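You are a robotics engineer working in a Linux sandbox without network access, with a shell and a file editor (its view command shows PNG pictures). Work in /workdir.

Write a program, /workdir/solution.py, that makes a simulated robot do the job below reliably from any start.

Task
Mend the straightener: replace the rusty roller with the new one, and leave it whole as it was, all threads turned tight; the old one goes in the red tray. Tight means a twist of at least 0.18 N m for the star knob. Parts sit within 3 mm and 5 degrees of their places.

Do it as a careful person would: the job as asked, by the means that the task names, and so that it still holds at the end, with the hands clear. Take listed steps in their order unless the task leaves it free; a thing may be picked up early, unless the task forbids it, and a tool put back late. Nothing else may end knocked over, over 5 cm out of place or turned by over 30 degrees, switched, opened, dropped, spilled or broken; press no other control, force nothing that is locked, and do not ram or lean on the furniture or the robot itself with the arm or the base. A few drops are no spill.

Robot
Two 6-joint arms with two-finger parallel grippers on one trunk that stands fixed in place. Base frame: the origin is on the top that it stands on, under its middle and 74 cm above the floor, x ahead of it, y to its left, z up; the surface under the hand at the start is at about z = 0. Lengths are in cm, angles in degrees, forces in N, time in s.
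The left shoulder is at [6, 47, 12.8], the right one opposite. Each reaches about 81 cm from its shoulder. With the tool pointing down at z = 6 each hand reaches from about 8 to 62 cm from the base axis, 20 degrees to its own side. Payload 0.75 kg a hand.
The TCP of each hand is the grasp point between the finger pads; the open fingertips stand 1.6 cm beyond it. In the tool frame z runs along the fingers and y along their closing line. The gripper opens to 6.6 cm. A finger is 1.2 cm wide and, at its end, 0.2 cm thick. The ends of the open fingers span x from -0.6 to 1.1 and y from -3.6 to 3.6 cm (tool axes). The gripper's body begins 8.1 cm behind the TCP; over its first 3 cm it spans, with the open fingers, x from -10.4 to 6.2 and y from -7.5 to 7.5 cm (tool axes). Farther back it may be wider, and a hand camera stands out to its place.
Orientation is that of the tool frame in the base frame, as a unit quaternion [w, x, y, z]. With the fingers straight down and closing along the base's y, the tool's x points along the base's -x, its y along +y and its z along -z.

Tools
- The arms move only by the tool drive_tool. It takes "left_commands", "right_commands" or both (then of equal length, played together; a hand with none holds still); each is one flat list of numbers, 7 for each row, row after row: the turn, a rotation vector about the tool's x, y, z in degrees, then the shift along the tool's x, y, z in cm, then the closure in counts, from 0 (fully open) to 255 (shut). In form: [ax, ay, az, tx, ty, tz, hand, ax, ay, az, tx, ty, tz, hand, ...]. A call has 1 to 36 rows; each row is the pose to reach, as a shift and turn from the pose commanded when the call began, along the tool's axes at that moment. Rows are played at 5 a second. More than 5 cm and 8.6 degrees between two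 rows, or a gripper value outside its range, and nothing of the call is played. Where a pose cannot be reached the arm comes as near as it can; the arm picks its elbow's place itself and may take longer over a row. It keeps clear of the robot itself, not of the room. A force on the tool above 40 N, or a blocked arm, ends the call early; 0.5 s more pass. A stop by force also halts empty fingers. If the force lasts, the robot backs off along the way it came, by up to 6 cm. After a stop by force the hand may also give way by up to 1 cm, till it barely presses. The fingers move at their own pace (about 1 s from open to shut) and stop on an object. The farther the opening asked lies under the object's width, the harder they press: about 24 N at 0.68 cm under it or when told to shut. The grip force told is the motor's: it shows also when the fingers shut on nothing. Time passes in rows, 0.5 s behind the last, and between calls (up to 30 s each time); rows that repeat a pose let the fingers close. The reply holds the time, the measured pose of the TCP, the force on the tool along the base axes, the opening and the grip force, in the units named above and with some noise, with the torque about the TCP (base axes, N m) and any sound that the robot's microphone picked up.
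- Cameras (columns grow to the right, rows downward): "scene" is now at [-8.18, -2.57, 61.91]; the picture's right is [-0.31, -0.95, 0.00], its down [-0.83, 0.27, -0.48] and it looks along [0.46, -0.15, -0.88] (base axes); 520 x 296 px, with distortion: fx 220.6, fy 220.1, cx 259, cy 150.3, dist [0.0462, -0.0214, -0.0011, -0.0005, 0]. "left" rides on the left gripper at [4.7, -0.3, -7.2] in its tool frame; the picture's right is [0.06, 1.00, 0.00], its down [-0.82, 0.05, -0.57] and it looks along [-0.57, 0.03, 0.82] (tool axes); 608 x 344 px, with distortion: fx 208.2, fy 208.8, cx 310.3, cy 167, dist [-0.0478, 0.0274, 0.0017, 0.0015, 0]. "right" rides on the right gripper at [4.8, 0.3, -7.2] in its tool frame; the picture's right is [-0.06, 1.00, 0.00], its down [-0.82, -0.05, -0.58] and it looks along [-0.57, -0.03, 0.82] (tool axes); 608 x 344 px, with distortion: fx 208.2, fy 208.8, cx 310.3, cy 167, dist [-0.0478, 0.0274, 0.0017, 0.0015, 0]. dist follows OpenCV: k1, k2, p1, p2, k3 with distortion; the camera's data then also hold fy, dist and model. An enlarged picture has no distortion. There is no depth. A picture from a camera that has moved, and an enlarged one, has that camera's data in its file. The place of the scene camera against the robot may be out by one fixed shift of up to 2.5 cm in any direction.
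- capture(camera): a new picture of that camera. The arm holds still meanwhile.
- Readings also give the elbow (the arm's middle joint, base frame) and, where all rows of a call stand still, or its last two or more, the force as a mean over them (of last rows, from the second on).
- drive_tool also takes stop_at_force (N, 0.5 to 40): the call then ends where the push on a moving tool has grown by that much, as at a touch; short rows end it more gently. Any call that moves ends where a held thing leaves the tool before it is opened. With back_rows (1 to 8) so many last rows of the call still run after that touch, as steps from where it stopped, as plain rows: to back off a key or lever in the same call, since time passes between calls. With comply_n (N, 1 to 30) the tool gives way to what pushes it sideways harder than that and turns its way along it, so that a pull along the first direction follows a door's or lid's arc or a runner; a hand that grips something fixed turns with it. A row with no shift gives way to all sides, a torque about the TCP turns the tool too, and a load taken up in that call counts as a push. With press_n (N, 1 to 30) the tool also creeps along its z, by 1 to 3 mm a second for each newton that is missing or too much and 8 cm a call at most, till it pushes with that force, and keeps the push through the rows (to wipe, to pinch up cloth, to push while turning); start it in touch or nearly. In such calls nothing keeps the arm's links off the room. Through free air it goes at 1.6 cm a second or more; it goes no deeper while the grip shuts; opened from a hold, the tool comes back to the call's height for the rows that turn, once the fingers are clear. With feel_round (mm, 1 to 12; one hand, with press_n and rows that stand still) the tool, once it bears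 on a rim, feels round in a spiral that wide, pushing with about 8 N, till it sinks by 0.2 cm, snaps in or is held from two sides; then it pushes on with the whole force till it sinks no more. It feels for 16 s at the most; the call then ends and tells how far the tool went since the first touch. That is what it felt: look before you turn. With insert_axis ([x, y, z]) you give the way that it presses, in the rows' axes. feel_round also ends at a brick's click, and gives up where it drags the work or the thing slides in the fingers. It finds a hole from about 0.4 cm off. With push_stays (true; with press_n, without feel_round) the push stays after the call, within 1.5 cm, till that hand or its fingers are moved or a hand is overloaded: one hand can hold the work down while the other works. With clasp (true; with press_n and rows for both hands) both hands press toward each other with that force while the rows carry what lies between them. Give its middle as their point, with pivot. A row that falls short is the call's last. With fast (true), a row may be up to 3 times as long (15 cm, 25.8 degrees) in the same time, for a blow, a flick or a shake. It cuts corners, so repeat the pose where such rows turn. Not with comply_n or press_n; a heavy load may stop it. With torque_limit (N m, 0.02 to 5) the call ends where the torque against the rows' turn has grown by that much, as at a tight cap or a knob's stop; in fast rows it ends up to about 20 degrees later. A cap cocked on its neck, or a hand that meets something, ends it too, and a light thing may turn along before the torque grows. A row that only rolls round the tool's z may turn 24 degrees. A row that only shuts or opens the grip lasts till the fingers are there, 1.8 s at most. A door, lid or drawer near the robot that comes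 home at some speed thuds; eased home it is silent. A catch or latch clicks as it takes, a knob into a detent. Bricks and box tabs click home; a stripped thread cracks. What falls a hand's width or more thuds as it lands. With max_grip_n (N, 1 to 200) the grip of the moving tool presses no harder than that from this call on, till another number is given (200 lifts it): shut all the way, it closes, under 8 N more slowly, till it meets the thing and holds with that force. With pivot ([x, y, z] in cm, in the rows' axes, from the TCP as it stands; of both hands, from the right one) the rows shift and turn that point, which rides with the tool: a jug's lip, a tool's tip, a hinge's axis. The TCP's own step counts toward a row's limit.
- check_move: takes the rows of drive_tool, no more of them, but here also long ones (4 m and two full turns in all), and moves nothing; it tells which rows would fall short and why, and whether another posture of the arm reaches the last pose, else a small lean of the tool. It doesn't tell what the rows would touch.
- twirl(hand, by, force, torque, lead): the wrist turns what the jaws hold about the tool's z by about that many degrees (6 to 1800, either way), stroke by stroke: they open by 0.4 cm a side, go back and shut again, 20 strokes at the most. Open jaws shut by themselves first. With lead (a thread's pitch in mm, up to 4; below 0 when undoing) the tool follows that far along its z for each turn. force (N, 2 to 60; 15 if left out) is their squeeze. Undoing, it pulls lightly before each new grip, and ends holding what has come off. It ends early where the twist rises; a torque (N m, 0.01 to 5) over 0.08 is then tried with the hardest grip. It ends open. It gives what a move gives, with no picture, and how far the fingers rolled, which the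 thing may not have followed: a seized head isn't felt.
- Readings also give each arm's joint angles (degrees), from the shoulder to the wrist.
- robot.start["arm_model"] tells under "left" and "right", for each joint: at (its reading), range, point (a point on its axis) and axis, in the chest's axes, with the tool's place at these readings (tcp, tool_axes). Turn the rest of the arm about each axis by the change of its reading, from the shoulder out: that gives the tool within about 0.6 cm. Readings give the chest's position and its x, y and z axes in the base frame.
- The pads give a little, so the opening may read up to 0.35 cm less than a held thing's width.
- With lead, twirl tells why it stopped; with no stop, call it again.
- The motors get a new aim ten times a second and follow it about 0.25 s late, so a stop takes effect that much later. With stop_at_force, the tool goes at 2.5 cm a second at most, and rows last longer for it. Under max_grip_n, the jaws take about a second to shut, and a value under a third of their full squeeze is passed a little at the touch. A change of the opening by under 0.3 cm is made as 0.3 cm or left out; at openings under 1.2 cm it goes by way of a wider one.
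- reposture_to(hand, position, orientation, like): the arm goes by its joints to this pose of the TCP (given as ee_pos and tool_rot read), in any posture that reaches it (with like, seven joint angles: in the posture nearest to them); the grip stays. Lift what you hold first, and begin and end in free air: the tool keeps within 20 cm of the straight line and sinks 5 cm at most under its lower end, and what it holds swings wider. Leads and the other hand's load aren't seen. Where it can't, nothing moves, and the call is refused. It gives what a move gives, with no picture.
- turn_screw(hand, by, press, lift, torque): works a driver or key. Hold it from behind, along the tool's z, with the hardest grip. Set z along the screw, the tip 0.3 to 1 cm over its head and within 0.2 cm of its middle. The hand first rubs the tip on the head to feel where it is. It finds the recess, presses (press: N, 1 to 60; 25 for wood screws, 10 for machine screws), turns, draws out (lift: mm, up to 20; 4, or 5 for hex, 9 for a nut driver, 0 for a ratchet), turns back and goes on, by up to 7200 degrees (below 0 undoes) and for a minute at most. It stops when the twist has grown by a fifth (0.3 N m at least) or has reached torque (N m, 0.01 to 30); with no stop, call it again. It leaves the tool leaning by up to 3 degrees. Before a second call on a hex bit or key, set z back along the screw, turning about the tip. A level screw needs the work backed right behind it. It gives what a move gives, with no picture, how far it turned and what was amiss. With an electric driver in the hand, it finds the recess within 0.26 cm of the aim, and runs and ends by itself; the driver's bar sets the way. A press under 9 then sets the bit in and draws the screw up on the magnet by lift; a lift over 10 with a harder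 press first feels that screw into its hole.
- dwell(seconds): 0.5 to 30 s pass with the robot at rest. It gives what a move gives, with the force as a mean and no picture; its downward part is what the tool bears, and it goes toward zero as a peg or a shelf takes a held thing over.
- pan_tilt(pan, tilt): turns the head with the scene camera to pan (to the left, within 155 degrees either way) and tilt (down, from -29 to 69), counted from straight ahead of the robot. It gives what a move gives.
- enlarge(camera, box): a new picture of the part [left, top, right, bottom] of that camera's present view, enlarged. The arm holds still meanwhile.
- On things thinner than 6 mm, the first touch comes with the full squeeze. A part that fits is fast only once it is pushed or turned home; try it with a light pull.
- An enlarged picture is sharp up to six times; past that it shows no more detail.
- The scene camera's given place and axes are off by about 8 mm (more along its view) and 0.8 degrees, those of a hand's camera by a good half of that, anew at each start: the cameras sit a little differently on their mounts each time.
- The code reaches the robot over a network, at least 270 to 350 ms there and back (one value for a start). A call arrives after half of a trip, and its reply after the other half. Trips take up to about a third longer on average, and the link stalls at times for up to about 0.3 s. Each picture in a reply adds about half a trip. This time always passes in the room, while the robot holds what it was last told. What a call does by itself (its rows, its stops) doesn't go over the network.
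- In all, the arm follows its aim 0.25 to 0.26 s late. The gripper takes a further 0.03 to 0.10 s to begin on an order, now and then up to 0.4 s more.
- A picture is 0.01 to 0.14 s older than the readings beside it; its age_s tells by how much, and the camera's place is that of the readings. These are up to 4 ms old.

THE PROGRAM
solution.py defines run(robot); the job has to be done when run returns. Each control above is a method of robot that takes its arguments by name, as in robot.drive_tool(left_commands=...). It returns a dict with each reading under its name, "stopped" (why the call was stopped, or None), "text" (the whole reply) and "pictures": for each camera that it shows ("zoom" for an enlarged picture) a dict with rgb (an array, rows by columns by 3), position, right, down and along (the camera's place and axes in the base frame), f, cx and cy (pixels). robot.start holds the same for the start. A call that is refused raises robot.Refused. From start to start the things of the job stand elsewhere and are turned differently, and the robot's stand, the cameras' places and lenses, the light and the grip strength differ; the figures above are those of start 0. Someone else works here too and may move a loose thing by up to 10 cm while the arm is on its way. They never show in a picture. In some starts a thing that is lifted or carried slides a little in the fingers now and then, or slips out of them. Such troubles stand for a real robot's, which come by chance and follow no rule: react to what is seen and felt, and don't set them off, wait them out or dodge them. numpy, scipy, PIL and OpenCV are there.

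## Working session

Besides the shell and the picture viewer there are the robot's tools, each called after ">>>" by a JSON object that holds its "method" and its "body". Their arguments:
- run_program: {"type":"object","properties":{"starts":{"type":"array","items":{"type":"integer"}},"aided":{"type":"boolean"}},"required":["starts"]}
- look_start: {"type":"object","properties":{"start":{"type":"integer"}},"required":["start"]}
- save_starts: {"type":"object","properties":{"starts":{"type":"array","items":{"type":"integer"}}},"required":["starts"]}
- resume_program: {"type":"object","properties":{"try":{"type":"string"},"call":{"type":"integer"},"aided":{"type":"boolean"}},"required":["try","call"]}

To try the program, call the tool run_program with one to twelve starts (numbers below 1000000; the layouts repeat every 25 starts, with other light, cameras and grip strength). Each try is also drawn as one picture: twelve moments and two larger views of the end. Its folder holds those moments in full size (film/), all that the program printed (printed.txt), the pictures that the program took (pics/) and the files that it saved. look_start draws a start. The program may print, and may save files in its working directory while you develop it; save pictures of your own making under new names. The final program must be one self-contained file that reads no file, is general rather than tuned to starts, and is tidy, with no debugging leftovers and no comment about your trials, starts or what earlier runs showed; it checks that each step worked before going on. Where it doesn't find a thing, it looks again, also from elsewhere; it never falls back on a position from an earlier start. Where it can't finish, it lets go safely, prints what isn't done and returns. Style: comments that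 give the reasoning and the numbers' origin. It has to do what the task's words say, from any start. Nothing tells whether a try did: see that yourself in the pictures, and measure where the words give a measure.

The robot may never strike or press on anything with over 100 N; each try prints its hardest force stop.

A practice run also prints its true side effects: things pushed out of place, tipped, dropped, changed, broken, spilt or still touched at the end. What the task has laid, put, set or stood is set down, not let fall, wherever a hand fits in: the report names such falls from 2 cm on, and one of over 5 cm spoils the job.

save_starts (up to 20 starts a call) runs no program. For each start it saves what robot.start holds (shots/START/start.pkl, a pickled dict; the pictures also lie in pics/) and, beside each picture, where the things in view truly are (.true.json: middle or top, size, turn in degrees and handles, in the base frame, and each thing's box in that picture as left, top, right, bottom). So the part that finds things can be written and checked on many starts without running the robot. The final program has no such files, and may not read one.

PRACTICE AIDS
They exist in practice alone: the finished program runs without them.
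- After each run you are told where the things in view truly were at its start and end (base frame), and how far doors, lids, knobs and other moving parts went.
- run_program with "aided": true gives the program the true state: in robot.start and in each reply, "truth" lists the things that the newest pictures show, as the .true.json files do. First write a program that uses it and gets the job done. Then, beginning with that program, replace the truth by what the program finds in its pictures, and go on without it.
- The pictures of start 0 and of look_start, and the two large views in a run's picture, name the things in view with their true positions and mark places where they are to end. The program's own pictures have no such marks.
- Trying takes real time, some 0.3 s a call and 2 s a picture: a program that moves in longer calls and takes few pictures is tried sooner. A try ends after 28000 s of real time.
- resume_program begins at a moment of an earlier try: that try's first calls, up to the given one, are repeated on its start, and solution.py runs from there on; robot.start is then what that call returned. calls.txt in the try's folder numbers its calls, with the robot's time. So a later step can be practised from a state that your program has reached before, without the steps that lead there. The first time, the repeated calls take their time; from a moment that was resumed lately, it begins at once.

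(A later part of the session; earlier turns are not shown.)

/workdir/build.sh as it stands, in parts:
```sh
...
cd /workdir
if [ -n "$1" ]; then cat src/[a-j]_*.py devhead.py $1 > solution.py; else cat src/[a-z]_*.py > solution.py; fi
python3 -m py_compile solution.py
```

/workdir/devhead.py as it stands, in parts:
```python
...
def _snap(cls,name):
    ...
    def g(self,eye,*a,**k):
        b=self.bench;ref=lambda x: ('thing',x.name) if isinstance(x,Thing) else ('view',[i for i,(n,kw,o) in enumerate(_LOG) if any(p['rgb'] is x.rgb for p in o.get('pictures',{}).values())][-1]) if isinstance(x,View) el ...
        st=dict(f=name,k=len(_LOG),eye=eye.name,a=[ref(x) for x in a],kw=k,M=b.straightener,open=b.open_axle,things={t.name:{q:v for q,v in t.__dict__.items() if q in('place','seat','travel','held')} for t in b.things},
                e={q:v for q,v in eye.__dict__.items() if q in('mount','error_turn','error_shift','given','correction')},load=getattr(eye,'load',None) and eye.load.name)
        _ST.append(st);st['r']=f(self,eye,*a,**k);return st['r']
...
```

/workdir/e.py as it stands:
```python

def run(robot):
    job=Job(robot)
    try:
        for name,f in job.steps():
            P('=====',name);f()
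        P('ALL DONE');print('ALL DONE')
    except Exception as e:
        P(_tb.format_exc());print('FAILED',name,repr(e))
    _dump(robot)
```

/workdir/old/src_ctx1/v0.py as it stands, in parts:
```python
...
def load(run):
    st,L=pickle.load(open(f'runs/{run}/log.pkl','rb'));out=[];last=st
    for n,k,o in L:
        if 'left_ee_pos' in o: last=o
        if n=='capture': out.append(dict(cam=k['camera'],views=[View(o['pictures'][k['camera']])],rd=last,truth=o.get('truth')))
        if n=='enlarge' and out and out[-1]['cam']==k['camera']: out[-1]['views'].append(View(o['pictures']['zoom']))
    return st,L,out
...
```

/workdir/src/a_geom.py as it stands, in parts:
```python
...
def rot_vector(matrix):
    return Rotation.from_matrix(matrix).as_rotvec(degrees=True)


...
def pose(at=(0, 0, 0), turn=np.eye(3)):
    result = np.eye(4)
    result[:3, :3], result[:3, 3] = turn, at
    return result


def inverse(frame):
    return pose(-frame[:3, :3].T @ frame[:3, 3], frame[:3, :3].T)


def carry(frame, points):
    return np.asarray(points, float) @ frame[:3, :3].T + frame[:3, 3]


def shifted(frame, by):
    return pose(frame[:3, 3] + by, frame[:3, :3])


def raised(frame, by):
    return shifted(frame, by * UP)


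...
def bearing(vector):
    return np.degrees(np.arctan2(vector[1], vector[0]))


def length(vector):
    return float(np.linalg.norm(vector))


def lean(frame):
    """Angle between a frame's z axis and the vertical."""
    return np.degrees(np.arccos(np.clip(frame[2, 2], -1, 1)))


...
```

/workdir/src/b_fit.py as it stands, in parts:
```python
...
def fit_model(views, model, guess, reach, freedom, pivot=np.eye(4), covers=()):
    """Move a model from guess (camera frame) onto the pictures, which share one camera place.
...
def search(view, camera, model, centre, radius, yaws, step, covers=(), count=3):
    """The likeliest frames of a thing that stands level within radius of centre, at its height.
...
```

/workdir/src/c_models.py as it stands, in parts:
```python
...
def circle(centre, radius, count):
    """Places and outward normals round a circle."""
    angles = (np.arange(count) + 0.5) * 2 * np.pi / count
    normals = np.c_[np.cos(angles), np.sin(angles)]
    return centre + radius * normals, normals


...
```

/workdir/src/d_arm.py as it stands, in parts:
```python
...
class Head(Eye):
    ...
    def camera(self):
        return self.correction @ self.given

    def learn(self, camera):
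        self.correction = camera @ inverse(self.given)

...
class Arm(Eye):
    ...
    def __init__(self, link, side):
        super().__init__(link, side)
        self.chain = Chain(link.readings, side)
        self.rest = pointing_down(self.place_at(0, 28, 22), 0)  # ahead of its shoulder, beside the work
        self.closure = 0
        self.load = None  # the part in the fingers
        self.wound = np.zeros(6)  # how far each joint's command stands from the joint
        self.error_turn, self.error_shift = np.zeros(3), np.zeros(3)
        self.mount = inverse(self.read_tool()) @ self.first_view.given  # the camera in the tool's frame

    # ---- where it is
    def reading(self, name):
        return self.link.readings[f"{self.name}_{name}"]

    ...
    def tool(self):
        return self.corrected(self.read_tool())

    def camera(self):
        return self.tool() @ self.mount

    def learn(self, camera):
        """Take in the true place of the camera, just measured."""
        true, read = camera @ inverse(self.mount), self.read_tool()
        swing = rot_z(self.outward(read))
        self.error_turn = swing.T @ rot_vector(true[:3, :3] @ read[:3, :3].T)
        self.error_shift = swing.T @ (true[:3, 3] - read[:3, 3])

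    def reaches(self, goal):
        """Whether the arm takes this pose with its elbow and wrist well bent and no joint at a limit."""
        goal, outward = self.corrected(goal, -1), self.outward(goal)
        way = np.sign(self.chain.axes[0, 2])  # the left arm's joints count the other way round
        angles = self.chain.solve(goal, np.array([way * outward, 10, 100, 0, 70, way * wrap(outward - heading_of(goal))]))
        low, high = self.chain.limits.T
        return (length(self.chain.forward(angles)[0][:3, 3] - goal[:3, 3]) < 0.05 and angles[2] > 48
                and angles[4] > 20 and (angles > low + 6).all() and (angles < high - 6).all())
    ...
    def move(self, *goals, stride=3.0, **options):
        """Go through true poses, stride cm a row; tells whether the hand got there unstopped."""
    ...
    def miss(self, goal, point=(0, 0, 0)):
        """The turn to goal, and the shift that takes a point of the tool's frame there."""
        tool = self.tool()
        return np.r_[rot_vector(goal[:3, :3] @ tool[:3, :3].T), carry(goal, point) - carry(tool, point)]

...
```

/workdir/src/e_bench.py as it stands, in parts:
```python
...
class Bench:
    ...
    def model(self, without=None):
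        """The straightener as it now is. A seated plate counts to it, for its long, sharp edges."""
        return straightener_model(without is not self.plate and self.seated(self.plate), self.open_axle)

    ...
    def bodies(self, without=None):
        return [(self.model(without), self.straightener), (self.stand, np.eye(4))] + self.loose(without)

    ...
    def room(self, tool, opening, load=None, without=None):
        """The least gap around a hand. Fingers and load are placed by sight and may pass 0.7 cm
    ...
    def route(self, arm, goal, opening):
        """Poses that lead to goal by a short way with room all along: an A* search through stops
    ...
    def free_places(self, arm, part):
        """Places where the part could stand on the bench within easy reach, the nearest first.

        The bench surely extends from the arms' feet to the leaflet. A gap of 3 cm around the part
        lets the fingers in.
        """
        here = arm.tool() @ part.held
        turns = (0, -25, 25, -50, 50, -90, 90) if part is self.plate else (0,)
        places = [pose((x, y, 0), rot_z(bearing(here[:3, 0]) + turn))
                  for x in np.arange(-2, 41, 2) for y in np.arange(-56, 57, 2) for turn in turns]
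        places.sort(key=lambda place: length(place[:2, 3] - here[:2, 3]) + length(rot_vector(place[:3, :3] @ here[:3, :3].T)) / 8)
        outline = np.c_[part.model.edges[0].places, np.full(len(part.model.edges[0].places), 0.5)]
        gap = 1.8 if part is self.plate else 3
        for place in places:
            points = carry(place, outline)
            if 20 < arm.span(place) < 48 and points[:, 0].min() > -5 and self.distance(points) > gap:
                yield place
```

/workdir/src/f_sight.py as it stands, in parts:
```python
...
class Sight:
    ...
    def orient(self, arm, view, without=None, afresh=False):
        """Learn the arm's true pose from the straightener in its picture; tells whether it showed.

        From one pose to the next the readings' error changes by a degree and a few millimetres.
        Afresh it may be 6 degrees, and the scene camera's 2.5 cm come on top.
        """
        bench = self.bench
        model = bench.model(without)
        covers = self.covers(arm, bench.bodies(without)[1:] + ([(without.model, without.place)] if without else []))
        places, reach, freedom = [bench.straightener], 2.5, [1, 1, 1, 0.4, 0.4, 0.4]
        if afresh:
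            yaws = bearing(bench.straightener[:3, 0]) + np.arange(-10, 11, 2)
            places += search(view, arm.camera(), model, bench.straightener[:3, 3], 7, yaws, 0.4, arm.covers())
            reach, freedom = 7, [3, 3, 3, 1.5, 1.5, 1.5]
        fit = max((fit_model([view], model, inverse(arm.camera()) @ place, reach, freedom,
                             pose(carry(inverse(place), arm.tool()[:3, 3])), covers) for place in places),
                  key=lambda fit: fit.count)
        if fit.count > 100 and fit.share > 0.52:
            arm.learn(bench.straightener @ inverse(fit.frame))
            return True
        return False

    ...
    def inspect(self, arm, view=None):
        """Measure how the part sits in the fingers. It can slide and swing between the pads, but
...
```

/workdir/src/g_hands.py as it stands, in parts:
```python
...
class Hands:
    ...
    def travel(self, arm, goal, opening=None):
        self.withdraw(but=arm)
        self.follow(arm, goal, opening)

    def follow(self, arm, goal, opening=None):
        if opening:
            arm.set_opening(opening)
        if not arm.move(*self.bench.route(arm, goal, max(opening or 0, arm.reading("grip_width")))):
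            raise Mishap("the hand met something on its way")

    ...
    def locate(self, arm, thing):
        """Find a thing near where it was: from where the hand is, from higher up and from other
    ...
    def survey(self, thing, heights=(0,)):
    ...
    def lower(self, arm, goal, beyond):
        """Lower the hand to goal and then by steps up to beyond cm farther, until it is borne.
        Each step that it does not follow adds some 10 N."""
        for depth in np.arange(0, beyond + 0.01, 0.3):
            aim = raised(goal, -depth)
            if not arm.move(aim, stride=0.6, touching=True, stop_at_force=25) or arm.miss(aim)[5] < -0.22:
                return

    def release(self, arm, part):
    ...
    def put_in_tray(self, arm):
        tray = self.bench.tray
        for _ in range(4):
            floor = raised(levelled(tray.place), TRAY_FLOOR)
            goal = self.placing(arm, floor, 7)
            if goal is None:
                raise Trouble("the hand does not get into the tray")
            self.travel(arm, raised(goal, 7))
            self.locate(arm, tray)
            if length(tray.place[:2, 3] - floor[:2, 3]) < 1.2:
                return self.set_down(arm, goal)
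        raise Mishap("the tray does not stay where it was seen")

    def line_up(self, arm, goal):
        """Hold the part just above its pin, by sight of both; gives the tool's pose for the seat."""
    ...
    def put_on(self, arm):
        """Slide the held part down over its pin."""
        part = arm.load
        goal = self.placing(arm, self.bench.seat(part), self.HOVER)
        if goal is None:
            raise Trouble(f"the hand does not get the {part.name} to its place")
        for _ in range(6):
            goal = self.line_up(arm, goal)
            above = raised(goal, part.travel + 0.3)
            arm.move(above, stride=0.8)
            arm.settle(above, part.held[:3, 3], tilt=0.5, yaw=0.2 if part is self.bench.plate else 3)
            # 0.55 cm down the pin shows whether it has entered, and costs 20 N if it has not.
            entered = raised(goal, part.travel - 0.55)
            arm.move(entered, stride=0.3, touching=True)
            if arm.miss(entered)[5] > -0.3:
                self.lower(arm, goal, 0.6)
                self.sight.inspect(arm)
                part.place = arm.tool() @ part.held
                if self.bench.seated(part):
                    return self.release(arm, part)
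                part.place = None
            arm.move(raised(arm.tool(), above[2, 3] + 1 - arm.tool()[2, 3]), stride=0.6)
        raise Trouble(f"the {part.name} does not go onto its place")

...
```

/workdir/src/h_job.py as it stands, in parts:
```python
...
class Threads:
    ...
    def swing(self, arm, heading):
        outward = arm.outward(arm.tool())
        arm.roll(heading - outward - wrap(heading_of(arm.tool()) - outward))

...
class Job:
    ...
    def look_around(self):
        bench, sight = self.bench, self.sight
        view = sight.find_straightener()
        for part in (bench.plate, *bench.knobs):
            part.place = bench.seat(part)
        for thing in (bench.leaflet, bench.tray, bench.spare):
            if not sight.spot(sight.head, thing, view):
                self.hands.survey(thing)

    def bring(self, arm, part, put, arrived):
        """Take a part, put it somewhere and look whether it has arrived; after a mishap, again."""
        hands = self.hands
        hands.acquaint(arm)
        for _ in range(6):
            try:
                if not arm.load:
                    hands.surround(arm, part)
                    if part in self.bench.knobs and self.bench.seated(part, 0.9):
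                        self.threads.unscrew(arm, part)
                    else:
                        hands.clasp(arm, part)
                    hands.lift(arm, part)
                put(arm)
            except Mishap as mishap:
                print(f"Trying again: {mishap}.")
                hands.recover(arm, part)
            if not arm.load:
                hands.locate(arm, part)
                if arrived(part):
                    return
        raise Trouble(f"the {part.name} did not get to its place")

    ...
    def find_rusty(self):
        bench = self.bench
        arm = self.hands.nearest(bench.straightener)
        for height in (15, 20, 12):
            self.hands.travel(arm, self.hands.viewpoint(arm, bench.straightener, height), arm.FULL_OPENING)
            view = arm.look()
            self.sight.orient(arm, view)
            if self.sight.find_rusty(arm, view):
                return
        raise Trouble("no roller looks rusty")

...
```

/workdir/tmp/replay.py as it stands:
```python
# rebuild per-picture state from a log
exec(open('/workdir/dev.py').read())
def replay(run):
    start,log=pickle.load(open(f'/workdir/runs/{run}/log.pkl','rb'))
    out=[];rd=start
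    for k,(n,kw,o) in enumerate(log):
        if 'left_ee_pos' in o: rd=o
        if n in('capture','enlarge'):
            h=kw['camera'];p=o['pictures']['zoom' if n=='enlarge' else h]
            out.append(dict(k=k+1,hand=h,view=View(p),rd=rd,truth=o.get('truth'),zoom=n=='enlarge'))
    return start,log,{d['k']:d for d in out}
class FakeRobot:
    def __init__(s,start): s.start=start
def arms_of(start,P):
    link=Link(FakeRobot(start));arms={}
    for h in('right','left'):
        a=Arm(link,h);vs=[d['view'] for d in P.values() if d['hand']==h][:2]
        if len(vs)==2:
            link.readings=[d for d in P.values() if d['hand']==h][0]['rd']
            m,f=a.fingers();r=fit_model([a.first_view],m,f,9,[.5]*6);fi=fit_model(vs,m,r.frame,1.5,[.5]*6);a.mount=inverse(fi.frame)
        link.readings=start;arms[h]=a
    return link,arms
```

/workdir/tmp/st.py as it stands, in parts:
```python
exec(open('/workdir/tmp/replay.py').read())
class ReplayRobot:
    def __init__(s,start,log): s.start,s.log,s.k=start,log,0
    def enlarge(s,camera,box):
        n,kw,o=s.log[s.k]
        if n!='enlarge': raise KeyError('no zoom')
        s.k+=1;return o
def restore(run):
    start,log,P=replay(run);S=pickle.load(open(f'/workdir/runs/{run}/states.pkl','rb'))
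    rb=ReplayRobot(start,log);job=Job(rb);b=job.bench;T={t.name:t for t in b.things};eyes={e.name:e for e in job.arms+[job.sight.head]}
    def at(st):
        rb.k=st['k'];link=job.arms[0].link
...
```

View /workdir/tmp/o.png

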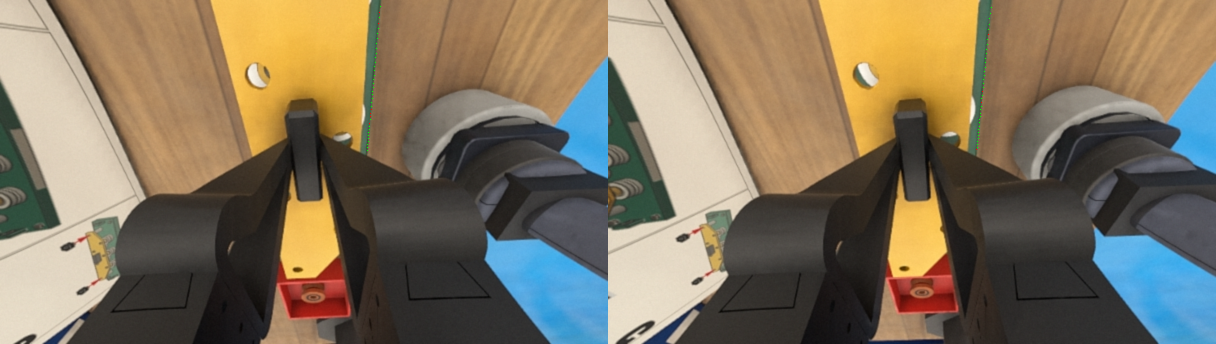

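```bash
cd /workdir && cat > tmp/c6.py <<'E'
exec(open('/workdir/tmp/st.py').read())
R=[]
for run in sorted(glob.glob('runs/013_start*')):
    job,S,at,P=restore(run[5:]);b=job.bench
    for st in S:
        if st['f']=='orient' and not st['kw']:
            e,a,kw=at(st);wo=a[1] if len(a)>1 else None
            covers=job.sight.covers(e,b.bodies(wo)[1:]+([(wo.model,wo.place)] if wo else []));pl=b.straightener
            r=[]
            for reach,fr in((2.5,[1,1,1,.4,.4,.4]),(6,[2,2,2,1,1,1])):
                e,a,kw=at(st)
                fit=fit_model([a[0]],b.model(wo),inverse(e.camera())@pl,reach,fr,pose(carry(inverse(pl),e.tool()[:3,3])),covers)
                t0=e.tool();e.learn(pl@inverse(fit.frame));t1=e.tool()
                r.append((fit.count,fit.share,fit.doubt,t1[:3,3]-t0[:3,3],rot_vector(t1[:3,:3]@t0[:3,:3].T)))
            R.append((run[-2:],st['k'],st['eye'],wo and wo.name,carry(inverse(pl),t0[:3,3]),r))
pickle.dump(R,open('tmp/or.pkl','wb'))
E
time python3 tmp/c6.py; python3 - <<'E'
import pickle,numpy as np
np.set_printoptions(precision=2,suppress=True,linewidth=200)
R=pickle.load(open('/workdir/tmp/or.pkl','rb'))
ok=lambda r:r[0]>100 and r[1]>.52
print(len(R),sum(ok(x[5][0]) for x in R),sum(ok(x[5][1]) for x in R))
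D=np.array([x[5][0][2][3:].max() for x in R if ok(x[5][0])]);print(np.percentile(D,[10,50,75,90,95,100]))
for x in R:
    a,b=x[5]
    if (ok(a) and (np.linalg.norm(a[3])>.65 or a[2][3:].max()>.16)) or (ok(b) and (not ok(a) or np.linalg.norm(a[3]-b[3])>.3)):
        print(*x[:4],x[4].round(),'|',a[0],round(a[1],2),round(a[2][3:].max(),2),a[3],'|',b[0],round(b[1],2),round(b[2][3:].max(),2),b[3])
E
```

```text
296 223 228
[0.02 0.04 0.07 0.11 0.12 0.25]
37 190 left rusty roller [-2. -1.  9.] | 414 0.89 0.02 [-0.43 -0.13 -0.5 ] | 415 0.89 0.02 [-0.43 -0.13 -0.5 ]
37 213 left rusty roller [ 2. 31. 17.] | 88 0.75 0.32 [0.54 0.06 0.14] | 104 0.89 0.54 [0.59 0.76 0.76]
37 218 right new roller [ 8. -1.  7.] | 201 0.58 0.05 [-0.02 -0.14  0.09] | 209 0.6 0.05 [ 0.27 -0.19  0.33]
39 135 right first star knob [ 10. -12.   7.] | 113 0.55 0.12 [-0.03  0.09 -0.09] | 121 0.57 0.09 [0.3  0.06 0.35]
40 71 left second star knob [12. 13.  8.] | 203 0.59 0.11 [ 0.01  0.06 -0.01] | 217 0.62 0.09 [0.38 0.1  0.45]
40 136 right first star knob [  6. -22.   7.] | 134 0.81 0.23 [-0.46 -0.06  0.01] | 138 0.84 0.18 [-0.45 -0.17  0.24]
40 216 right new roller [  9. -15.   7.] | 69 0.36 0.12 [ 0.19 -0.    0.31] | 134 0.69 0.06 [-0.51 -0.1   0.45]
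40 306 right first star knob [  5. -22.   7.] | 226 0.58 0.12 [-0.45 -0.02 -0.15] | 277 0.71 0.06 [-0.4  -0.33  0.46]
41 131 right first star knob [  6. -22.   7.] | 192 0.75 0.19 [ 0.19  0.14 -0.03] | 190 0.74 0.25 [ 0.21  0.13 -0.02]
41 301 right first star knob [  6. -21.   7.] | 260 0.67 0.07 [ 0.66 -0.09  0.11] | 256 0.66 0.08 [ 0.67 -0.11  0.17]
41 434 left second star knob [ 2. 13. 13.] | 95 0.74 0.1 [ 0.12 -0.08  0.04] | 106 0.83 0.1 [ 0.15 -0.15  0.05]
42 188 left rusty roller [ 1. 31. 17.] | 450 0.72 0.18 [-0.35 -0.08  0.07] | 458 0.72 0.15 [-0.43  0.48  0.76]
42 414 left second star knob [ 2. 13. 13.] | 93 0.72 0.1 [-0.16 -0.1   0.06] | 103 0.8 0.1 [-0.13 -0.22  0.11]
43 145 right first star knob [ 10. -18.   7.] | 96 0.84 0.16 [0.29 0.12 0.13] | 103 0.9 0.19 [0.28 0.13 0.12]
44 190 left rusty roller [ 1. 31. 17.] | 339 0.82 0.23 [-0.06  0.13  0.05] | 360 0.87 0.17 [-0.11  0.64  0.77]
45 69 left second star knob [-10.  18.   7.] | 190 0.56 0.09 [-0.25  0.03  0.14] | 196 0.57 0.08 [-0.51  0.09  0.36]
45 141 right bridge plate [ 0.  0. 13.] | 118 0.75 0.19 [ 0.32 -0.14  0.04] | 116 0.74 0.24 [ 0.36 -0.18  0.04]
45 217 left rusty roller [ 1. 31. 17.] | 256 0.79 0.25 [0.71 0.24 0.05] | 288 0.88 0.2 [0.77 0.89 0.88]
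45 394 left second star knob [-11.  19.   7.] | 252 0.6 0.11 [-0.54  0.16 -0.03] | 263 0.63 0.08 [-1.05  0.24  0.35]
46 193 left red tray [ 7. 32.  9.] | 368 0.73 0.19 [-0.35 -0.11 -0.16] | 364 0.73 0.23 [-0.38 -0.19 -0.2 ]
47 75 left second star knob [-10.  18.   7.] | 324 0.6 0.07 [-0.11  0.17  0.15] | 363 0.67 0.07 [-0.39  0.33  0.42]
48 165 right bridge plate [ 12. -31.   7.] | 306 0.78 0.12 [ 0.32 -0.97  0.37] | 313 0.8 0.11 [ 0.41 -1.16  0.63]
48 167 right None [-0. -0. 14.] | 95 0.13 0.11 [-0.17 -0.05 -0.  ] | 601 0.86 0.03 [-1.01  0.14 -0.36]
48 169 right None [-0. -0. 20.] | 93 0.13 0.19 [-0.16 -0.07  0.08] | 639 0.9 0.06 [-1.02  0.09 -0.36]
48 171 right None [-0.  0. 12.] | 70 0.1 0.08 [-0.13 -0.06  0.09] | 575 0.88 0.02 [-1.04  0.11 -0.37]
49 231 left rusty roller [ 1. 31. 17.] | 253 0.8 0.24 [0.06 0.06 0.1 ] | 277 0.87 0.2 [-0.02  0.64  0.85]
real	3m57.464s
user	3m55.038s
sys	0m0.638s
```

```bash
cd /workdir && python3 - <<'E'
def sub(f,a,b):
    s=open(f).read();assert s.count(a)==1,(f,a,s.count(a));open(f,'w').write(s.replace(a,b))
sub('src/a_geom.py','''def lean(frame):''','''def apart(frame, other):
    """How far two poses are from each other, with 8 degrees counting as 1 cm."""
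    return length(frame[:3, 3] - other[:3, 3]) + length(rot_vector(frame[:3, :3] @ other[:3, :3].T)) / 8


def lean(frame):''')
sub('src/e_bench.py','''key=lambda place: length(place[:2, 3] - here[:2, 3]) + length(rot_vector(place[:3, :3] @ here[:3, :3].T)) / 8)''','''key=lambda place: apart(place, raised(here, -here[2, 3])))''')
sub('src/d_arm.py','''        self.error_turn, self.error_shift = np.zeros(3), np.zeros(3)
''','''        self.error_turn, self.error_shift = np.zeros(3), np.zeros(3)
        self.lessons = []  # the errors that have been measured, each with its pose
''')
sub('src/d_arm.py','''        self.error_shift = swing.T @ (true[:3, 3] - read[:3, 3])
''','''        self.error_shift = swing.T @ (true[:3, 3] - read[:3, 3])
        self.lessons = [lesson for lesson in self.lessons if apart(lesson[0], read) > 2]
        self.lessons.append((read, self.error_turn, self.error_shift))

    def recall(self, goal):
        """The error varies by up to 1 cm over the bench; take the one measured nearest to goal."""
        if self.lessons:
            _, self.error_turn, self.error_shift = min(self.lessons, key=lambda lesson: apart(lesson[0], goal))
''')
sub('src/g_hands.py','''        if not arm.move(*self.bench.route(arm, goal, max(opening or 0, arm.reading("grip_width")))):
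''','''        route = self.bench.route(arm, goal, max(opening or 0, arm.reading("grip_width")))
        arm.recall(goal)
        if not arm.move(*route):
''')
sub('src/f_sight.py','''        places, reach, freedom = [bench.straightener], 2.5, [1, 1, 1, 0.4, 0.4, 0.4]
        if afresh:
            yaws = bearing(bench.straightener[:3, 0]) + np.arange(-10, 11, 2)
            places += search(view, arm.camera(), model, bench.straightener[:3, 3], 7, yaws, 0.4, arm.covers())
            reach, freedom = 7, [3, 3, 3, 1.5, 1.5, 1.5]
        fit = max((fit_model([view], model, inverse(arm.camera()) @ place, reach, freedom,
                             pose(carry(inverse(place), arm.tool()[:3, 3])), covers) for place in places),
                  key=lambda fit: fit.count)
''','''
        def fit_from(place, reach, turn, shift):
            return fit_model([view], model, inverse(arm.camera()) @ place, reach, [turn] * 3 + [shift] * 3,
                             pose(carry(inverse(place), arm.tool()[:3, 3])), covers)

        if afresh:
            yaws = bearing(bench.straightener[:3, 0]) + np.arange(-10, 11, 2)
            places = search(view, arm.camera(), model, bench.straightener[:3, 3], 7, yaws, 0.4, arm.covers())
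            fits = [fit_from(place, 7, 3, 1.5) for place in (bench.straightener, *places)]
        else:
            fits = [fit_from(bench.straightener, 2.5, 1, 0.4)]
            if fits[0].share < 0.7:
                fits.append(fit_from(bench.straightener, 6, 1.5, 0.6))
        fit = max(fits, key=lambda fit: fit.count)
''')
sub('src/g_hands.py','''            if not arm.move(aim, stride=0.6, touching=True, stop_at_force=25) or arm.miss(aim)[5] < -0.22:
                return
''','''            stopped = not arm.move(aim, stride=0.6, touching=True, stop_at_force=25)
            if stopped or arm.miss(aim)[5] < -0.22 or arm.reading("contact_force")[2] > 12:
                return
''')
sub('src/g_hands.py','''        Each step that it does not follow adds some 10 N."""''','''        Each step that it does not follow adds some 10 N; friction alone shows as 5 N at most."""''')
sub('src/g_hands.py','''            self.travel(arm, raised(goal, 7))
            self.locate(arm, tray)''','''            self.travel(arm, raised(goal, 15))  # from lower down the near wall is out of the picture
            self.locate(arm, tray)''')
sub('src/g_hands.py','''        for _ in range(6):
            goal = self.line_up(arm, goal)
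            above = raised(goal, part.travel + 0.3)
''','''        # A hole takes its pin from 0.2 cm off. If two tries by sight fail, it is sought round about.
        for offset in [(0, 0), (0, 0), *circle((0, 0), 0.25, 6)[0]]:
            goal = shifted(self.line_up(arm, goal), (*offset, 0))
            above = raised(goal, part.travel + 0.3)
''')
sub('src/g_hands.py','''                self.lower(arm, goal, 0.6)
                self.sight.inspect(arm)
                part.place = arm.tool() @ part.held
''','''                self.lower(arm, goal, 0.6)
                self.sight.inspect(arm)
                part.place = shifted(arm.tool() @ part.held, (*np.negative(offset), 0))
''')
sub('src/h_job.py','''                self.hands.survey(thing)

''','''                self.hands.survey(thing)
        for arm in self.arms:  # a hand may begin 1 cm from the leaflet, which leans away from it
            if bench.room(arm.tool(), arm.FULL_OPENING) < 6:
                arm.move(raised(arm.tool(), 8))

''')
sub('src/h_job.py','''            self.sight.orient(arm, view)
            if self.sight.find_rusty(arm, view):''','''            if self.sight.orient(arm, view) and self.sight.find_rusty(arm, view):''')
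sub('devhead.py',"'given','correction')","'given','correction','lessons')")
E
./build.sh e.py; cat tmp/s3.py | head -30
```

```text
exec(open('/workdir/tmp/replay.py').read())
runs=[f'012_start{n}' for n in range(25,37)]+['011_start4','011_start13','011_start6']
for run in runs[int(sys.argv[1])::2]:
    start,log=pickle.load(open(f'runs/{run}/log.pkl','rb'));n=int(run.split('start')[1])%25;t=truth(n)
    class R:
        def __init__(s): s.start=start;s.z=0
        def pan_tilt(s,**k): return log[0][2]
        def capture(s,**k): return log[1][2]
        def enlarge(s,**k):
            s.z+=1
            return log[2][2] if s.z==1 else dict(pictures=dict(zoom=log[1][2]['pictures']['scene']))
    job=Job(R());job.look_around();b=job.bench;D=pose((14,t['bridge plate']['centre'][1],0))@inverse(b.straightener)
    print(run,[((D@th.place)[:2,3]-t[key].get("centre",t[key].get("top"))[:2]).round(1).tolist() for th,key in((b.leaflet,'leaflet'),(b.tray,'red tray'),(b.spare,'new roller'))],job.sight.head.link.robot.z)
```

```bash
cd /workdir && (python3 tmp/s3.py 0 & python3 tmp/s3.py 1; wait)
```

```text
012_start26 [[-0.1, 0.1], [0.1, -0.2], [-0.1, -0.1]] 2
012_start28 [[-0.4, 0.0], [-0.0, 0.2], [-0.2, -0.3]] 2
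012_start30 [[-0.4, 0.2], [0.1, 0.3], [-0.1, -0.1]] 2
012_start32 [[0.0, 0.1], [0.2, 0.2], [0.0, -0.0]] 2
012_start34 [[-0.1, 0.2], [0.3, 0.2], [0.0, -0.0]] 2
012_start36 [[0.0, 0.2], [0.2, 0.2], [0.1, 0.1]] 2
012_start25 [[-0.1, 0.0], [0.8, 0.1], [0.0, -0.0]] 2
012_start27 [[-0.0, 0.3], [0.4, 0.2], [0.1, -0.0]] 2
012_start29 [[-0.3, 0.2], [0.1, -0.1], [-0.1, -0.2]] 2
012_start31 [[-0.3, 0.4], [0.3, 0.2], [-0.1, 0.1]] 2
012_start33 [[-0.4, 0.9], [0.2, 0.2], [-0.2, 0.0]] 2
012_start35 [[-0.1, 0.2], [0.2, 0.2], [0.0, 0.1]] 2
011_start4 [[-0.0, 0.4], [0.2, -0.2], [-0.2, -0.1]] 2
011_start6 [[-0.6, 0.9], [-0.1, 0.6], [-0.2, 0.2]] 2Traceback (most recent call last):
  File "/workdir/tmp/s3.py", line 12, in <module>
    job=Job(R());job.look_around();b=job.bench;D=pose((14,t['bridge plate']['centre'][1],0))@inverse(b.straightener)
                 ~~~~~~~~~~~~~~~^^
  File "/workdir/src/h_job.py", line 129, in look_around
    arm.move(raised(arm.tool(), 8))
    ~~~~~~~~^^^^^^^^^^^^^^^^^^^^^^^
  File "/workdir/src/d_arm.py", line 258, in move
    return self.play(path[1:], **options)
           ~~~~~~~~~^^^^^^^^^^^^^^^^^^^^^
  File "/workdir/src/d_arm.py", line 231, in play
    if self.drive(rows, **options):
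       ~~~~~~~~~~^^^^^^^^^^^^^^^^^
  File "/workdir/src/d_arm.py", line 203, in drive
    reply = self.link.call("drive_tool", **{f"{self.name}_commands": [float(v) for v in rows]}, **options)
  File "/workdir/src/d_arm.py", line 10, in call
    reply = getattr(self.robot, name)(**arguments)
            ~~~~~~~^^^^^^^^^^^^^^^^^^
AttributeError: 'R' object has no attribute 'drive_tool'
```

>>> {"method": "run_program", "body": {"starts": [50,51,52,53,54,55,56,57,58,59,60,61], "aided": true}}

```text
start 50: the program ran to its end; ended at 1007 s after 481 calls; force stops 0; side effects: none; picture: runs/014_start50/film.png
truly, at the start (base frame, cm): roller middle [12.1, -2.8, 3.4], turned -90.0 degrees; new roller middle [3.5, -20.9, 1.0], turned -82.0 degrees; roller middle [12.1, -17.2, 3.4], turned -90.0 degrees; bridge plate middle [14.1, -10.0, 6.8], turned -90.0 degrees; star knob middle [15.9, 2.5, 7.1], turned -90.0 degrees; star knob middle [15.9, -22.5, 7.1], turned -90.0 degrees; rusty roller middle [12.1, -10.0, 3.4], turned -90.0 degrees; red tray top [15.0, 21.0, 0.4], turned -90.0 degrees; red tray middle [15.0, 21.0, 1.8], turned -90.0 degrees
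truly, at the end (base frame, cm): roller middle [12.1, -2.8, 3.4], turned -90.0 degrees; roller middle [15.9, -6.4, 3.4], turned -90.0 degrees; new roller middle [12.1, -10.0, 3.4], turned -141.0 degrees; roller middle [15.9, -13.6, 3.4], turned -90.0 degrees; roller middle [12.1, -17.2, 3.4], turned -90.0 degrees; bridge plate middle [14.1, -10.0, 6.8], turned -90.0 degrees; star knob middle [15.9, 2.5, 7.1], turned -9.0 degrees; star knob middle [15.9, -22.5, 7.1], turned -25.0 degrees; rusty roller middle [15.1, 21.6, 1.4], turned 0.0 degrees; red tray top [15.0, 20.9, 0.4], turned -90.0 degrees; red tray middle [15.0, 20.9, 1.8], turned -90.0 degrees
ALL DONE

start 51: the program ran to its end; ended at 969 s after 490 calls; force stops 0; side effects: none; picture: runs/014_start51/film.png
truly, at the start (base frame, cm): roller middle [12.1, -2.8, 3.4], turned -90.0 degrees; new roller middle [3.5, -21.9, 1.0], turned -116.0 degrees; roller middle [15.9, -13.6, 3.4], turned -90.0 degrees; roller middle [12.1, -17.2, 3.4], turned -90.0 degrees; bridge plate middle [14.1, -10.0, 6.8], turned -90.0 degrees; star knob middle [15.9, 2.5, 7.1], turned -90.0 degrees; star knob middle [15.9, -22.5, 7.1], turned -90.0 degrees; rusty roller middle [12.1, -10.0, 3.4], turned -90.0 degrees; red tray top [15.0, 21.0, 0.4], turned -90.0 degrees; red tray middle [15.0, 21.0, 1.8], turned -90.0 degrees; leaflet middle [38.1, -4.4, 13.3], turned -101.0 degrees
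truly, at the end (base frame, cm): roller middle [12.1, -2.8, 3.4], turned -90.0 degrees; new roller middle [12.1, -10.0, 3.4], turned -175.0 degrees; roller middle [12.1, -17.2, 3.4], turned -90.0 degrees; bridge plate middle [14.1, -10.0, 6.8], turned -90.0 degrees; star knob middle [15.9, 2.5, 7.1], turned -4.0 degrees; star knob middle [15.9, -22.5, 7.1], turned -28.0 degrees; rusty roller middle [15.5, 21.4, 1.4], turned 0.0 degrees; red tray top [15.0, 20.9, 0.4], turned -90.0 degrees; red tray middle [15.0, 20.9, 1.8], turned -90.0 degrees
ALL DONE

start 52: the program ran to its end; ended at 996 s after 497 calls; force stops 0; side effects: none; picture: runs/014_start52/film.png
truly, at the start (base frame, cm): roller middle [12.1, -2.8, 3.4], turned -90.0 degrees; new roller middle [-2.6, -31.9, 1.0], turned -35.0 degrees; roller middle [12.1, -17.2, 3.4], turned -90.0 degrees; bridge plate middle [14.1, -10.0, 6.8], turned -90.0 degrees; star knob middle [15.9, 2.5, 7.1], turned -90.0 degrees; star knob middle [15.9, -22.5, 7.1], turned -90.0 degrees; rusty roller middle [12.1, -10.0, 3.4], turned -90.0 degrees; red tray top [15.0, 21.0, 0.4], turned -90.0 degrees; leaflet middle [38.8, -9.7, 13.3], turned -79.0 degrees; red tray middle [15.0, 21.0, 1.8], turned -90.0 degrees
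truly, at the end (base frame, cm): roller middle [12.1, -2.8, 3.4], turned -90.0 degrees; roller middle [15.9, -6.4, 3.4], turned -90.0 degrees; new roller middle [12.1, -10.0, 3.4], turned -66.0 degrees; roller middle [12.1, -17.2, 3.4], turned -90.0 degrees; bridge plate middle [14.1, -10.1, 6.8], turned -90.0 degrees; star knob middle [15.9, 2.5, 7.1], turned 12.0 degrees; star knob middle [15.9, -22.5, 7.1], turned -33.0 degrees; rusty roller middle [15.0, 21.4, 1.4], turned -1.0 degrees; red tray top [15.0, 21.0, 0.4], turned -90.0 degrees; red tray middle [15.0, 21.0, 1.8], turned -90.0 degrees; leaflet middle [38.8, -9.7, 13.3], turned -79.0 degrees
ALL DONE

start 53: the program ran to its end; ended at 953 s after 478 calls; force stops 0; side effects: none; picture: runs/014_start53/film.png
truly, at the start (base frame, cm): roller middle [12.1, -2.8, 3.4], turned -90.0 degrees; new roller middle [5.7, -31.6, 1.0], turned -127.0 degrees; roller middle [12.1, -17.2, 3.4], turned -90.0 degrees; bridge plate middle [14.1, -10.0, 6.8], turned -90.0 degrees; star knob middle [15.9, 2.5, 7.1], turned -90.0 degrees; star knob middle [15.9, -22.5, 7.1], turned -90.0 degrees; rusty roller middle [12.1, -10.0, 3.4], turned -90.0 degrees; red tray top [15.0, 21.0, 0.4], turned -90.0 degrees
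truly, at the end (base frame, cm): roller middle [12.1, -2.8, 3.4], turned -90.0 degrees; new roller middle [12.1, -10.0, 3.4], turned -111.0 degrees; roller middle [12.1, -17.2, 3.4], turned -90.0 degrees; bridge plate middle [14.1, -10.1, 6.8], turned -90.0 degrees; star knob middle [15.9, 2.5, 7.1], turned -36.0 degrees; star knob middle [15.9, -22.5, 7.1], turned -22.0 degrees; rusty roller middle [15.5, 21.1, 1.4], turned -7.0 degrees; red tray top [15.1, 20.9, 0.4], turned -90.0 degrees; red tray middle [15.1, 20.9, 1.8], turned -90.0 degrees
ALL DONE

start 54: the program ran to its end; ended at 842 s after 413 calls; force stops 0; side effects: none; picture: runs/014_start54/film.png
truly, at the start (base frame, cm): roller middle [12.1, -2.8, 3.4], turned -90.0 degrees; new roller middle [2.5, -22.4, 1.0], turned 139.0 degrees; roller middle [12.1, -17.2, 3.4], turned -90.0 degrees; bridge plate middle [14.1, -10.0, 6.8], turned -90.0 degrees; star knob middle [15.9, 2.5, 7.1], turned -90.0 degrees; star knob middle [15.9, -22.5, 7.1], turned -90.0 degrees; rusty roller middle [12.1, -10.0, 3.4], turned -90.0 degrees; red tray top [15.0, 21.0, 0.4], turned -90.0 degrees; leaflet middle [43.1, -3.2, 13.3], turned -90.0 degrees
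truly, at the end (base frame, cm): roller middle [12.1, -2.8, 3.4], turned -90.0 degrees; brass collar middle [12.1, -2.8, 4.9], turned -90.0 degrees; roller middle [15.9, -6.4, 3.4], turned -90.0 degrees; new roller middle [12.1, -10.0, 3.4], turned 138.0 degrees; roller middle [12.1, -17.2, 3.4], turned -90.0 degrees; bridge plate middle [14.1, -10.0, 6.8], turned -90.0 degrees; star knob middle [15.9, 2.5, 7.1], turned -26.0 degrees; star knob middle [15.9, -22.5, 7.1], turned -31.0 degrees; rusty roller middle [16.2, 21.1, 1.4], turned 1.0 degrees; red tray top [15.0, 20.9, 0.4], turned -90.0 degrees; red tray middle [15.0, 20.9, 1.8], turned -90.0 degrees
ALL DONE

start 55: the program ran to its end; ended at 849 s after 441 calls; force stops 0; side effects: none; picture: runs/014_start55/film.png
truly, at the start (base frame, cm): roller middle [12.1, -2.8, 3.4], turned -90.0 degrees; new roller middle [8.4, -34.4, 1.0], turned 116.0 degrees; roller middle [12.1, -17.2, 3.4], turned -90.0 degrees; bridge plate middle [14.1, -10.0, 6.8], turned -90.0 degrees; star knob middle [15.9, 2.5, 7.1], turned -90.0 degrees; star knob middle [15.9, -22.5, 7.1], turned -90.0 degrees; rusty roller middle [12.1, -10.0, 3.4], turned -90.0 degrees; red tray top [15.0, 21.0, 0.4], turned -90.0 degrees
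truly, at the end (base frame, cm): roller middle [12.1, -2.8, 3.4], turned -90.0 degrees; new roller middle [12.1, -10.0, 3.4], turned 115.0 degrees; roller middle [12.1, -17.2, 3.4], turned -90.0 degrees; bridge plate middle [14.1, -10.0, 6.8], turned -90.0 degrees; star knob middle [15.9, 2.5, 7.1], turned -71.0 degrees; star knob middle [15.9, -22.5, 7.1], turned -30.0 degrees; rusty roller middle [15.6, 21.5, 1.4], turned -1.0 degrees; red tray top [15.0, 21.0, 0.4], turned -90.0 degrees; red tray middle [15.0, 21.0, 1.8], turned -90.0 degrees
ALL DONE

start 56: the program ran to its end; ended at 956 s after 483 calls; force stops 0; side effects: none; picture: runs/014_start56/film.png
truly, at the start (base frame, cm): roller middle [12.1, -2.8, 3.4], turned -90.0 degrees; new roller middle [22.4, -11.8, 1.0], turned -37.0 degrees; roller middle [12.1, -17.2, 3.4], turned -90.0 degrees; bridge plate middle [14.1, -10.0, 6.8], turned -90.0 degrees; star knob middle [15.9, 2.5, 7.1], turned -90.0 degrees; star knob middle [15.9, -22.5, 7.1], turned -90.0 degrees; rusty roller middle [12.1, -10.0, 3.4], turned -90.0 degrees; red tray top [15.0, 21.0, 0.4], turned -90.0 degrees; leaflet middle [42.1, -13.7, 13.3], turned -74.0 degrees; red tray middle [15.0, 21.0, 1.8], turned -90.0 degrees
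truly, at the end (base frame, cm): roller middle [12.1, -2.8, 3.4], turned -90.0 degrees; new roller middle [12.1, -10.0, 3.4], turned -129.0 degrees; roller middle [12.1, -17.2, 3.4], turned -90.0 degrees; bridge plate middle [14.1, -10.0, 6.8], turned -90.0 degrees; star knob middle [15.9, 2.5, 7.1], turned -37.0 degrees; star knob middle [15.9, -22.5, 7.1], turned -22.0 degrees; rusty roller middle [15.1, 21.4, 1.4], turned -2.0 degrees; red tray top [15.0, 21.0, 0.4], turned -90.0 degrees; leaflet middle [42.1, -13.7, 13.3], turned -74.0 degrees; red tray middle [15.0, 21.0, 1.8], turned -90.0 degrees
ALL DONE

start 57: the program ran to its end; ended at 223 s after 111 calls; force stops 0; side effects: none; picture: runs/014_start57/film.png
truly, at the start (base frame, cm): roller middle [12.1, -2.8, 3.4], turned -90.0 degrees; roller middle [15.9, -6.4, 3.4], turned -90.0 degrees; new roller middle [3.1, -25.6, 1.0], turned -74.0 degrees; roller middle [15.9, -13.6, 3.4], turned -90.0 degrees; roller middle [12.1, -17.2, 3.4], turned -90.0 degrees; bridge plate middle [14.1, -10.0, 6.8], turned -90.0 degrees; star knob middle [15.9, 2.5, 7.1], turned -90.0 degrees; star knob middle [15.9, -22.5, 7.1], turned -90.0 degrees; rusty roller middle [12.1, -10.0, 3.4], turned -90.0 degrees; red tray top [15.0, 21.0, 0.4], turned -90.0 degrees; red tray middle [15.0, 21.0, 1.8], turned -90.0 degrees
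truly, at the end (base frame, cm): roller middle [15.9, -6.4, 3.4], turned -90.0 degrees; new roller middle [3.1, -25.6, 1.0], turned -74.0 degrees; roller middle [15.9, -13.6, 3.4], turned -90.0 degrees; bridge plate middle [14.1, -10.0, 6.8], turned -90.0 degrees; star knob middle [22.6, 20.6, 1.1], turned 43.0 degrees; star knob middle [15.9, -22.5, 7.1], turned -90.0 degrees; red tray top [14.9, 21.0, 0.4], turned -90.0 degrees; red tray middle [14.9, 21.0, 1.8], turned -90.0 degrees
Trying again: the fingers missed the second star knob.
FAILED take off the second knob Trouble('the second star knob is not to be found')

start 58: the program ran to its end; ended at 232 s after 122 calls; force stops 0; side effects: none; picture: runs/014_start58/film.png
truly, at the start (base frame, cm): roller middle [12.1, -2.8, 3.4], turned -90.0 degrees; new roller middle [2.4, -16.1, 1.0], turned -17.0 degrees; roller middle [12.1, -17.2, 3.4], turned -90.0 degrees; bridge plate middle [14.1, -10.0, 6.8], turned -90.0 degrees; star knob middle [15.9, 2.5, 7.1], turned -90.0 degrees; star knob middle [15.9, -22.5, 7.1], turned -90.0 degrees; rusty roller middle [12.1, -10.0, 3.4], turned -90.0 degrees; red tray top [15.0, 21.0, 0.4], turned -90.0 degrees; leaflet middle [41.2, -20.1, 13.3], turned -78.0 degrees
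truly, at the end (base frame, cm): roller middle [15.9, -6.4, 3.4], turned -90.0 degrees; new roller middle [2.4, -16.1, 1.0], turned -17.0 degrees; roller middle [15.9, -13.6, 3.4], turned -90.0 degrees; bridge plate middle [14.1, -10.0, 6.8], turned -90.0 degrees; star knob middle [24.5, 11.6, 1.1], turned -154.0 degrees; star knob middle [15.9, -22.5, 7.1], turned -90.0 degrees; red tray top [15.0, 21.0, 0.4], turned -90.0 degrees; leaflet middle [41.2, -20.1, 13.3], turned -78.0 degrees; red tray middle [15.0, 21.0, 1.8], turned -90.0 degrees
Trying again: the fingers missed the second star knob.
FAILED take off the second knob Trouble('the second star knob is not to be found')

start 59: the program ran to its end; ended at 943 s after 488 calls; force stops 0; side effects: none; picture: runs/014_start59/film.png
truly, at the start (base frame, cm): roller middle [12.1, -2.8, 3.4], turned -90.0 degrees; new roller middle [0.7, -18.7, 1.0], turned -19.0 degrees; roller middle [12.1, -17.2, 3.4], turned -90.0 degrees; bridge plate middle [14.1, -10.0, 6.8], turned -90.0 degrees; star knob middle [15.9, 2.5, 7.1], turned -90.0 degrees; star knob middle [15.9, -22.5, 7.1], turned -90.0 degrees; rusty roller middle [12.1, -10.0, 3.4], turned -90.0 degrees; red tray top [15.0, 21.0, 0.4], turned -90.0 degrees; red tray middle [15.0, 21.0, 1.8], turned -90.0 degrees
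truly, at the end (base frame, cm): roller middle [12.1, -2.8, 3.4], turned -90.0 degrees; new roller middle [12.1, -10.0, 3.4], turned -37.0 degrees; roller middle [12.1, -17.2, 3.4], turned -90.0 degrees; bridge plate middle [14.1, -10.1, 6.8], turned -90.0 degrees; star knob middle [15.9, 2.5, 7.1], turned -63.0 degrees; star knob middle [15.9, -22.5, 7.1], turned -114.0 degrees; rusty roller middle [16.1, 21.2, 1.4], turned -2.0 degrees; red tray top [15.1, 20.9, 0.4], turned -90.0 degrees; red tray middle [15.1, 20.9, 1.8], turned -90.0 degrees; leaflet middle [38.8, -6.1, 13.3], turned -84.0 degrees
ALL DONE

start 60: the program ran to its end; ended at 918 s after 446 calls; force stops 0; side effects: none; picture: runs/014_start60/film.png
truly, at the start (base frame, cm): roller middle [12.1, -2.8, 3.4], turned -90.0 degrees; roller middle [15.9, -6.4, 3.4], turned -90.0 degrees; new roller middle [12.1, -32.1, 1.0], turned -19.0 degrees; roller middle [15.9, -13.6, 3.4], turned -90.0 degrees; roller middle [12.1, -17.2, 3.4], turned -90.0 degrees; bridge plate middle [14.1, -10.0, 6.8], turned -90.0 degrees; star knob middle [15.9, 2.5, 7.1], turned -90.0 degrees; star knob middle [15.9, -22.5, 7.1], turned -90.0 degrees; rusty roller middle [12.1, -10.0, 3.4], turned -90.0 degrees; red tray top [15.0, 21.0, 0.4], turned -90.0 degrees; leaflet middle [41.0, -7.5, 13.3], turned -103.0 degrees; red tray middle [15.0, 21.0, 1.8], turned -90.0 degrees
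truly, at the end (base frame, cm): roller middle [12.1, -2.8, 3.4], turned -90.0 degrees; new roller middle [12.1, -10.0, 3.4], turned -4.0 degrees; roller middle [12.1, -17.2, 3.4], turned -90.0 degrees; bridge plate middle [14.1, -10.0, 6.8], turned -90.0 degrees; star knob middle [15.9, 2.5, 7.1], turned -147.0 degrees; star knob middle [15.9, -22.5, 7.1], turned 66.0 degrees; rusty roller middle [15.4, 21.5, 1.4], turned 1.0 degrees; red tray top [15.1, 20.8, 0.4], turned -90.0 degrees; red tray middle [15.1, 20.8, 1.8], turned -90.0 degrees; leaflet middle [41.0, -7.5, 13.3], turned -103.0 degrees
ALL DONE

start 61: the program ran to its end; ended at 373 s after 202 calls; force stops 0; side effects: none; picture: runs/014_start61/film.png
truly, at the start (base frame, cm): roller middle [12.1, -2.8, 3.4], turned -90.0 degrees; new roller middle [24.7, -27.8, 1.0], turned -41.0 degrees; roller middle [12.1, -17.2, 3.4], turned -90.0 degrees; bridge plate middle [14.1, -10.0, 6.8], turned -90.0 degrees; star knob middle [15.9, 2.5, 7.1], turned -90.0 degrees; star knob middle [15.9, -22.5, 7.1], turned -90.0 degrees; rusty roller middle [12.1, -10.0, 3.4], turned -90.0 degrees; red tray top [15.0, 21.0, 0.4], turned -90.0 degrees; leaflet middle [40.7, -14.2, 13.3], turned -85.0 degrees; red tray middle [15.0, 21.0, 1.8], turned -90.0 degrees
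truly, at the end (base frame, cm): 
Trying again: the first star knob slipped out of the fingers.
FAILED take off the first knob Trouble('the first star knob is not to be found')
```

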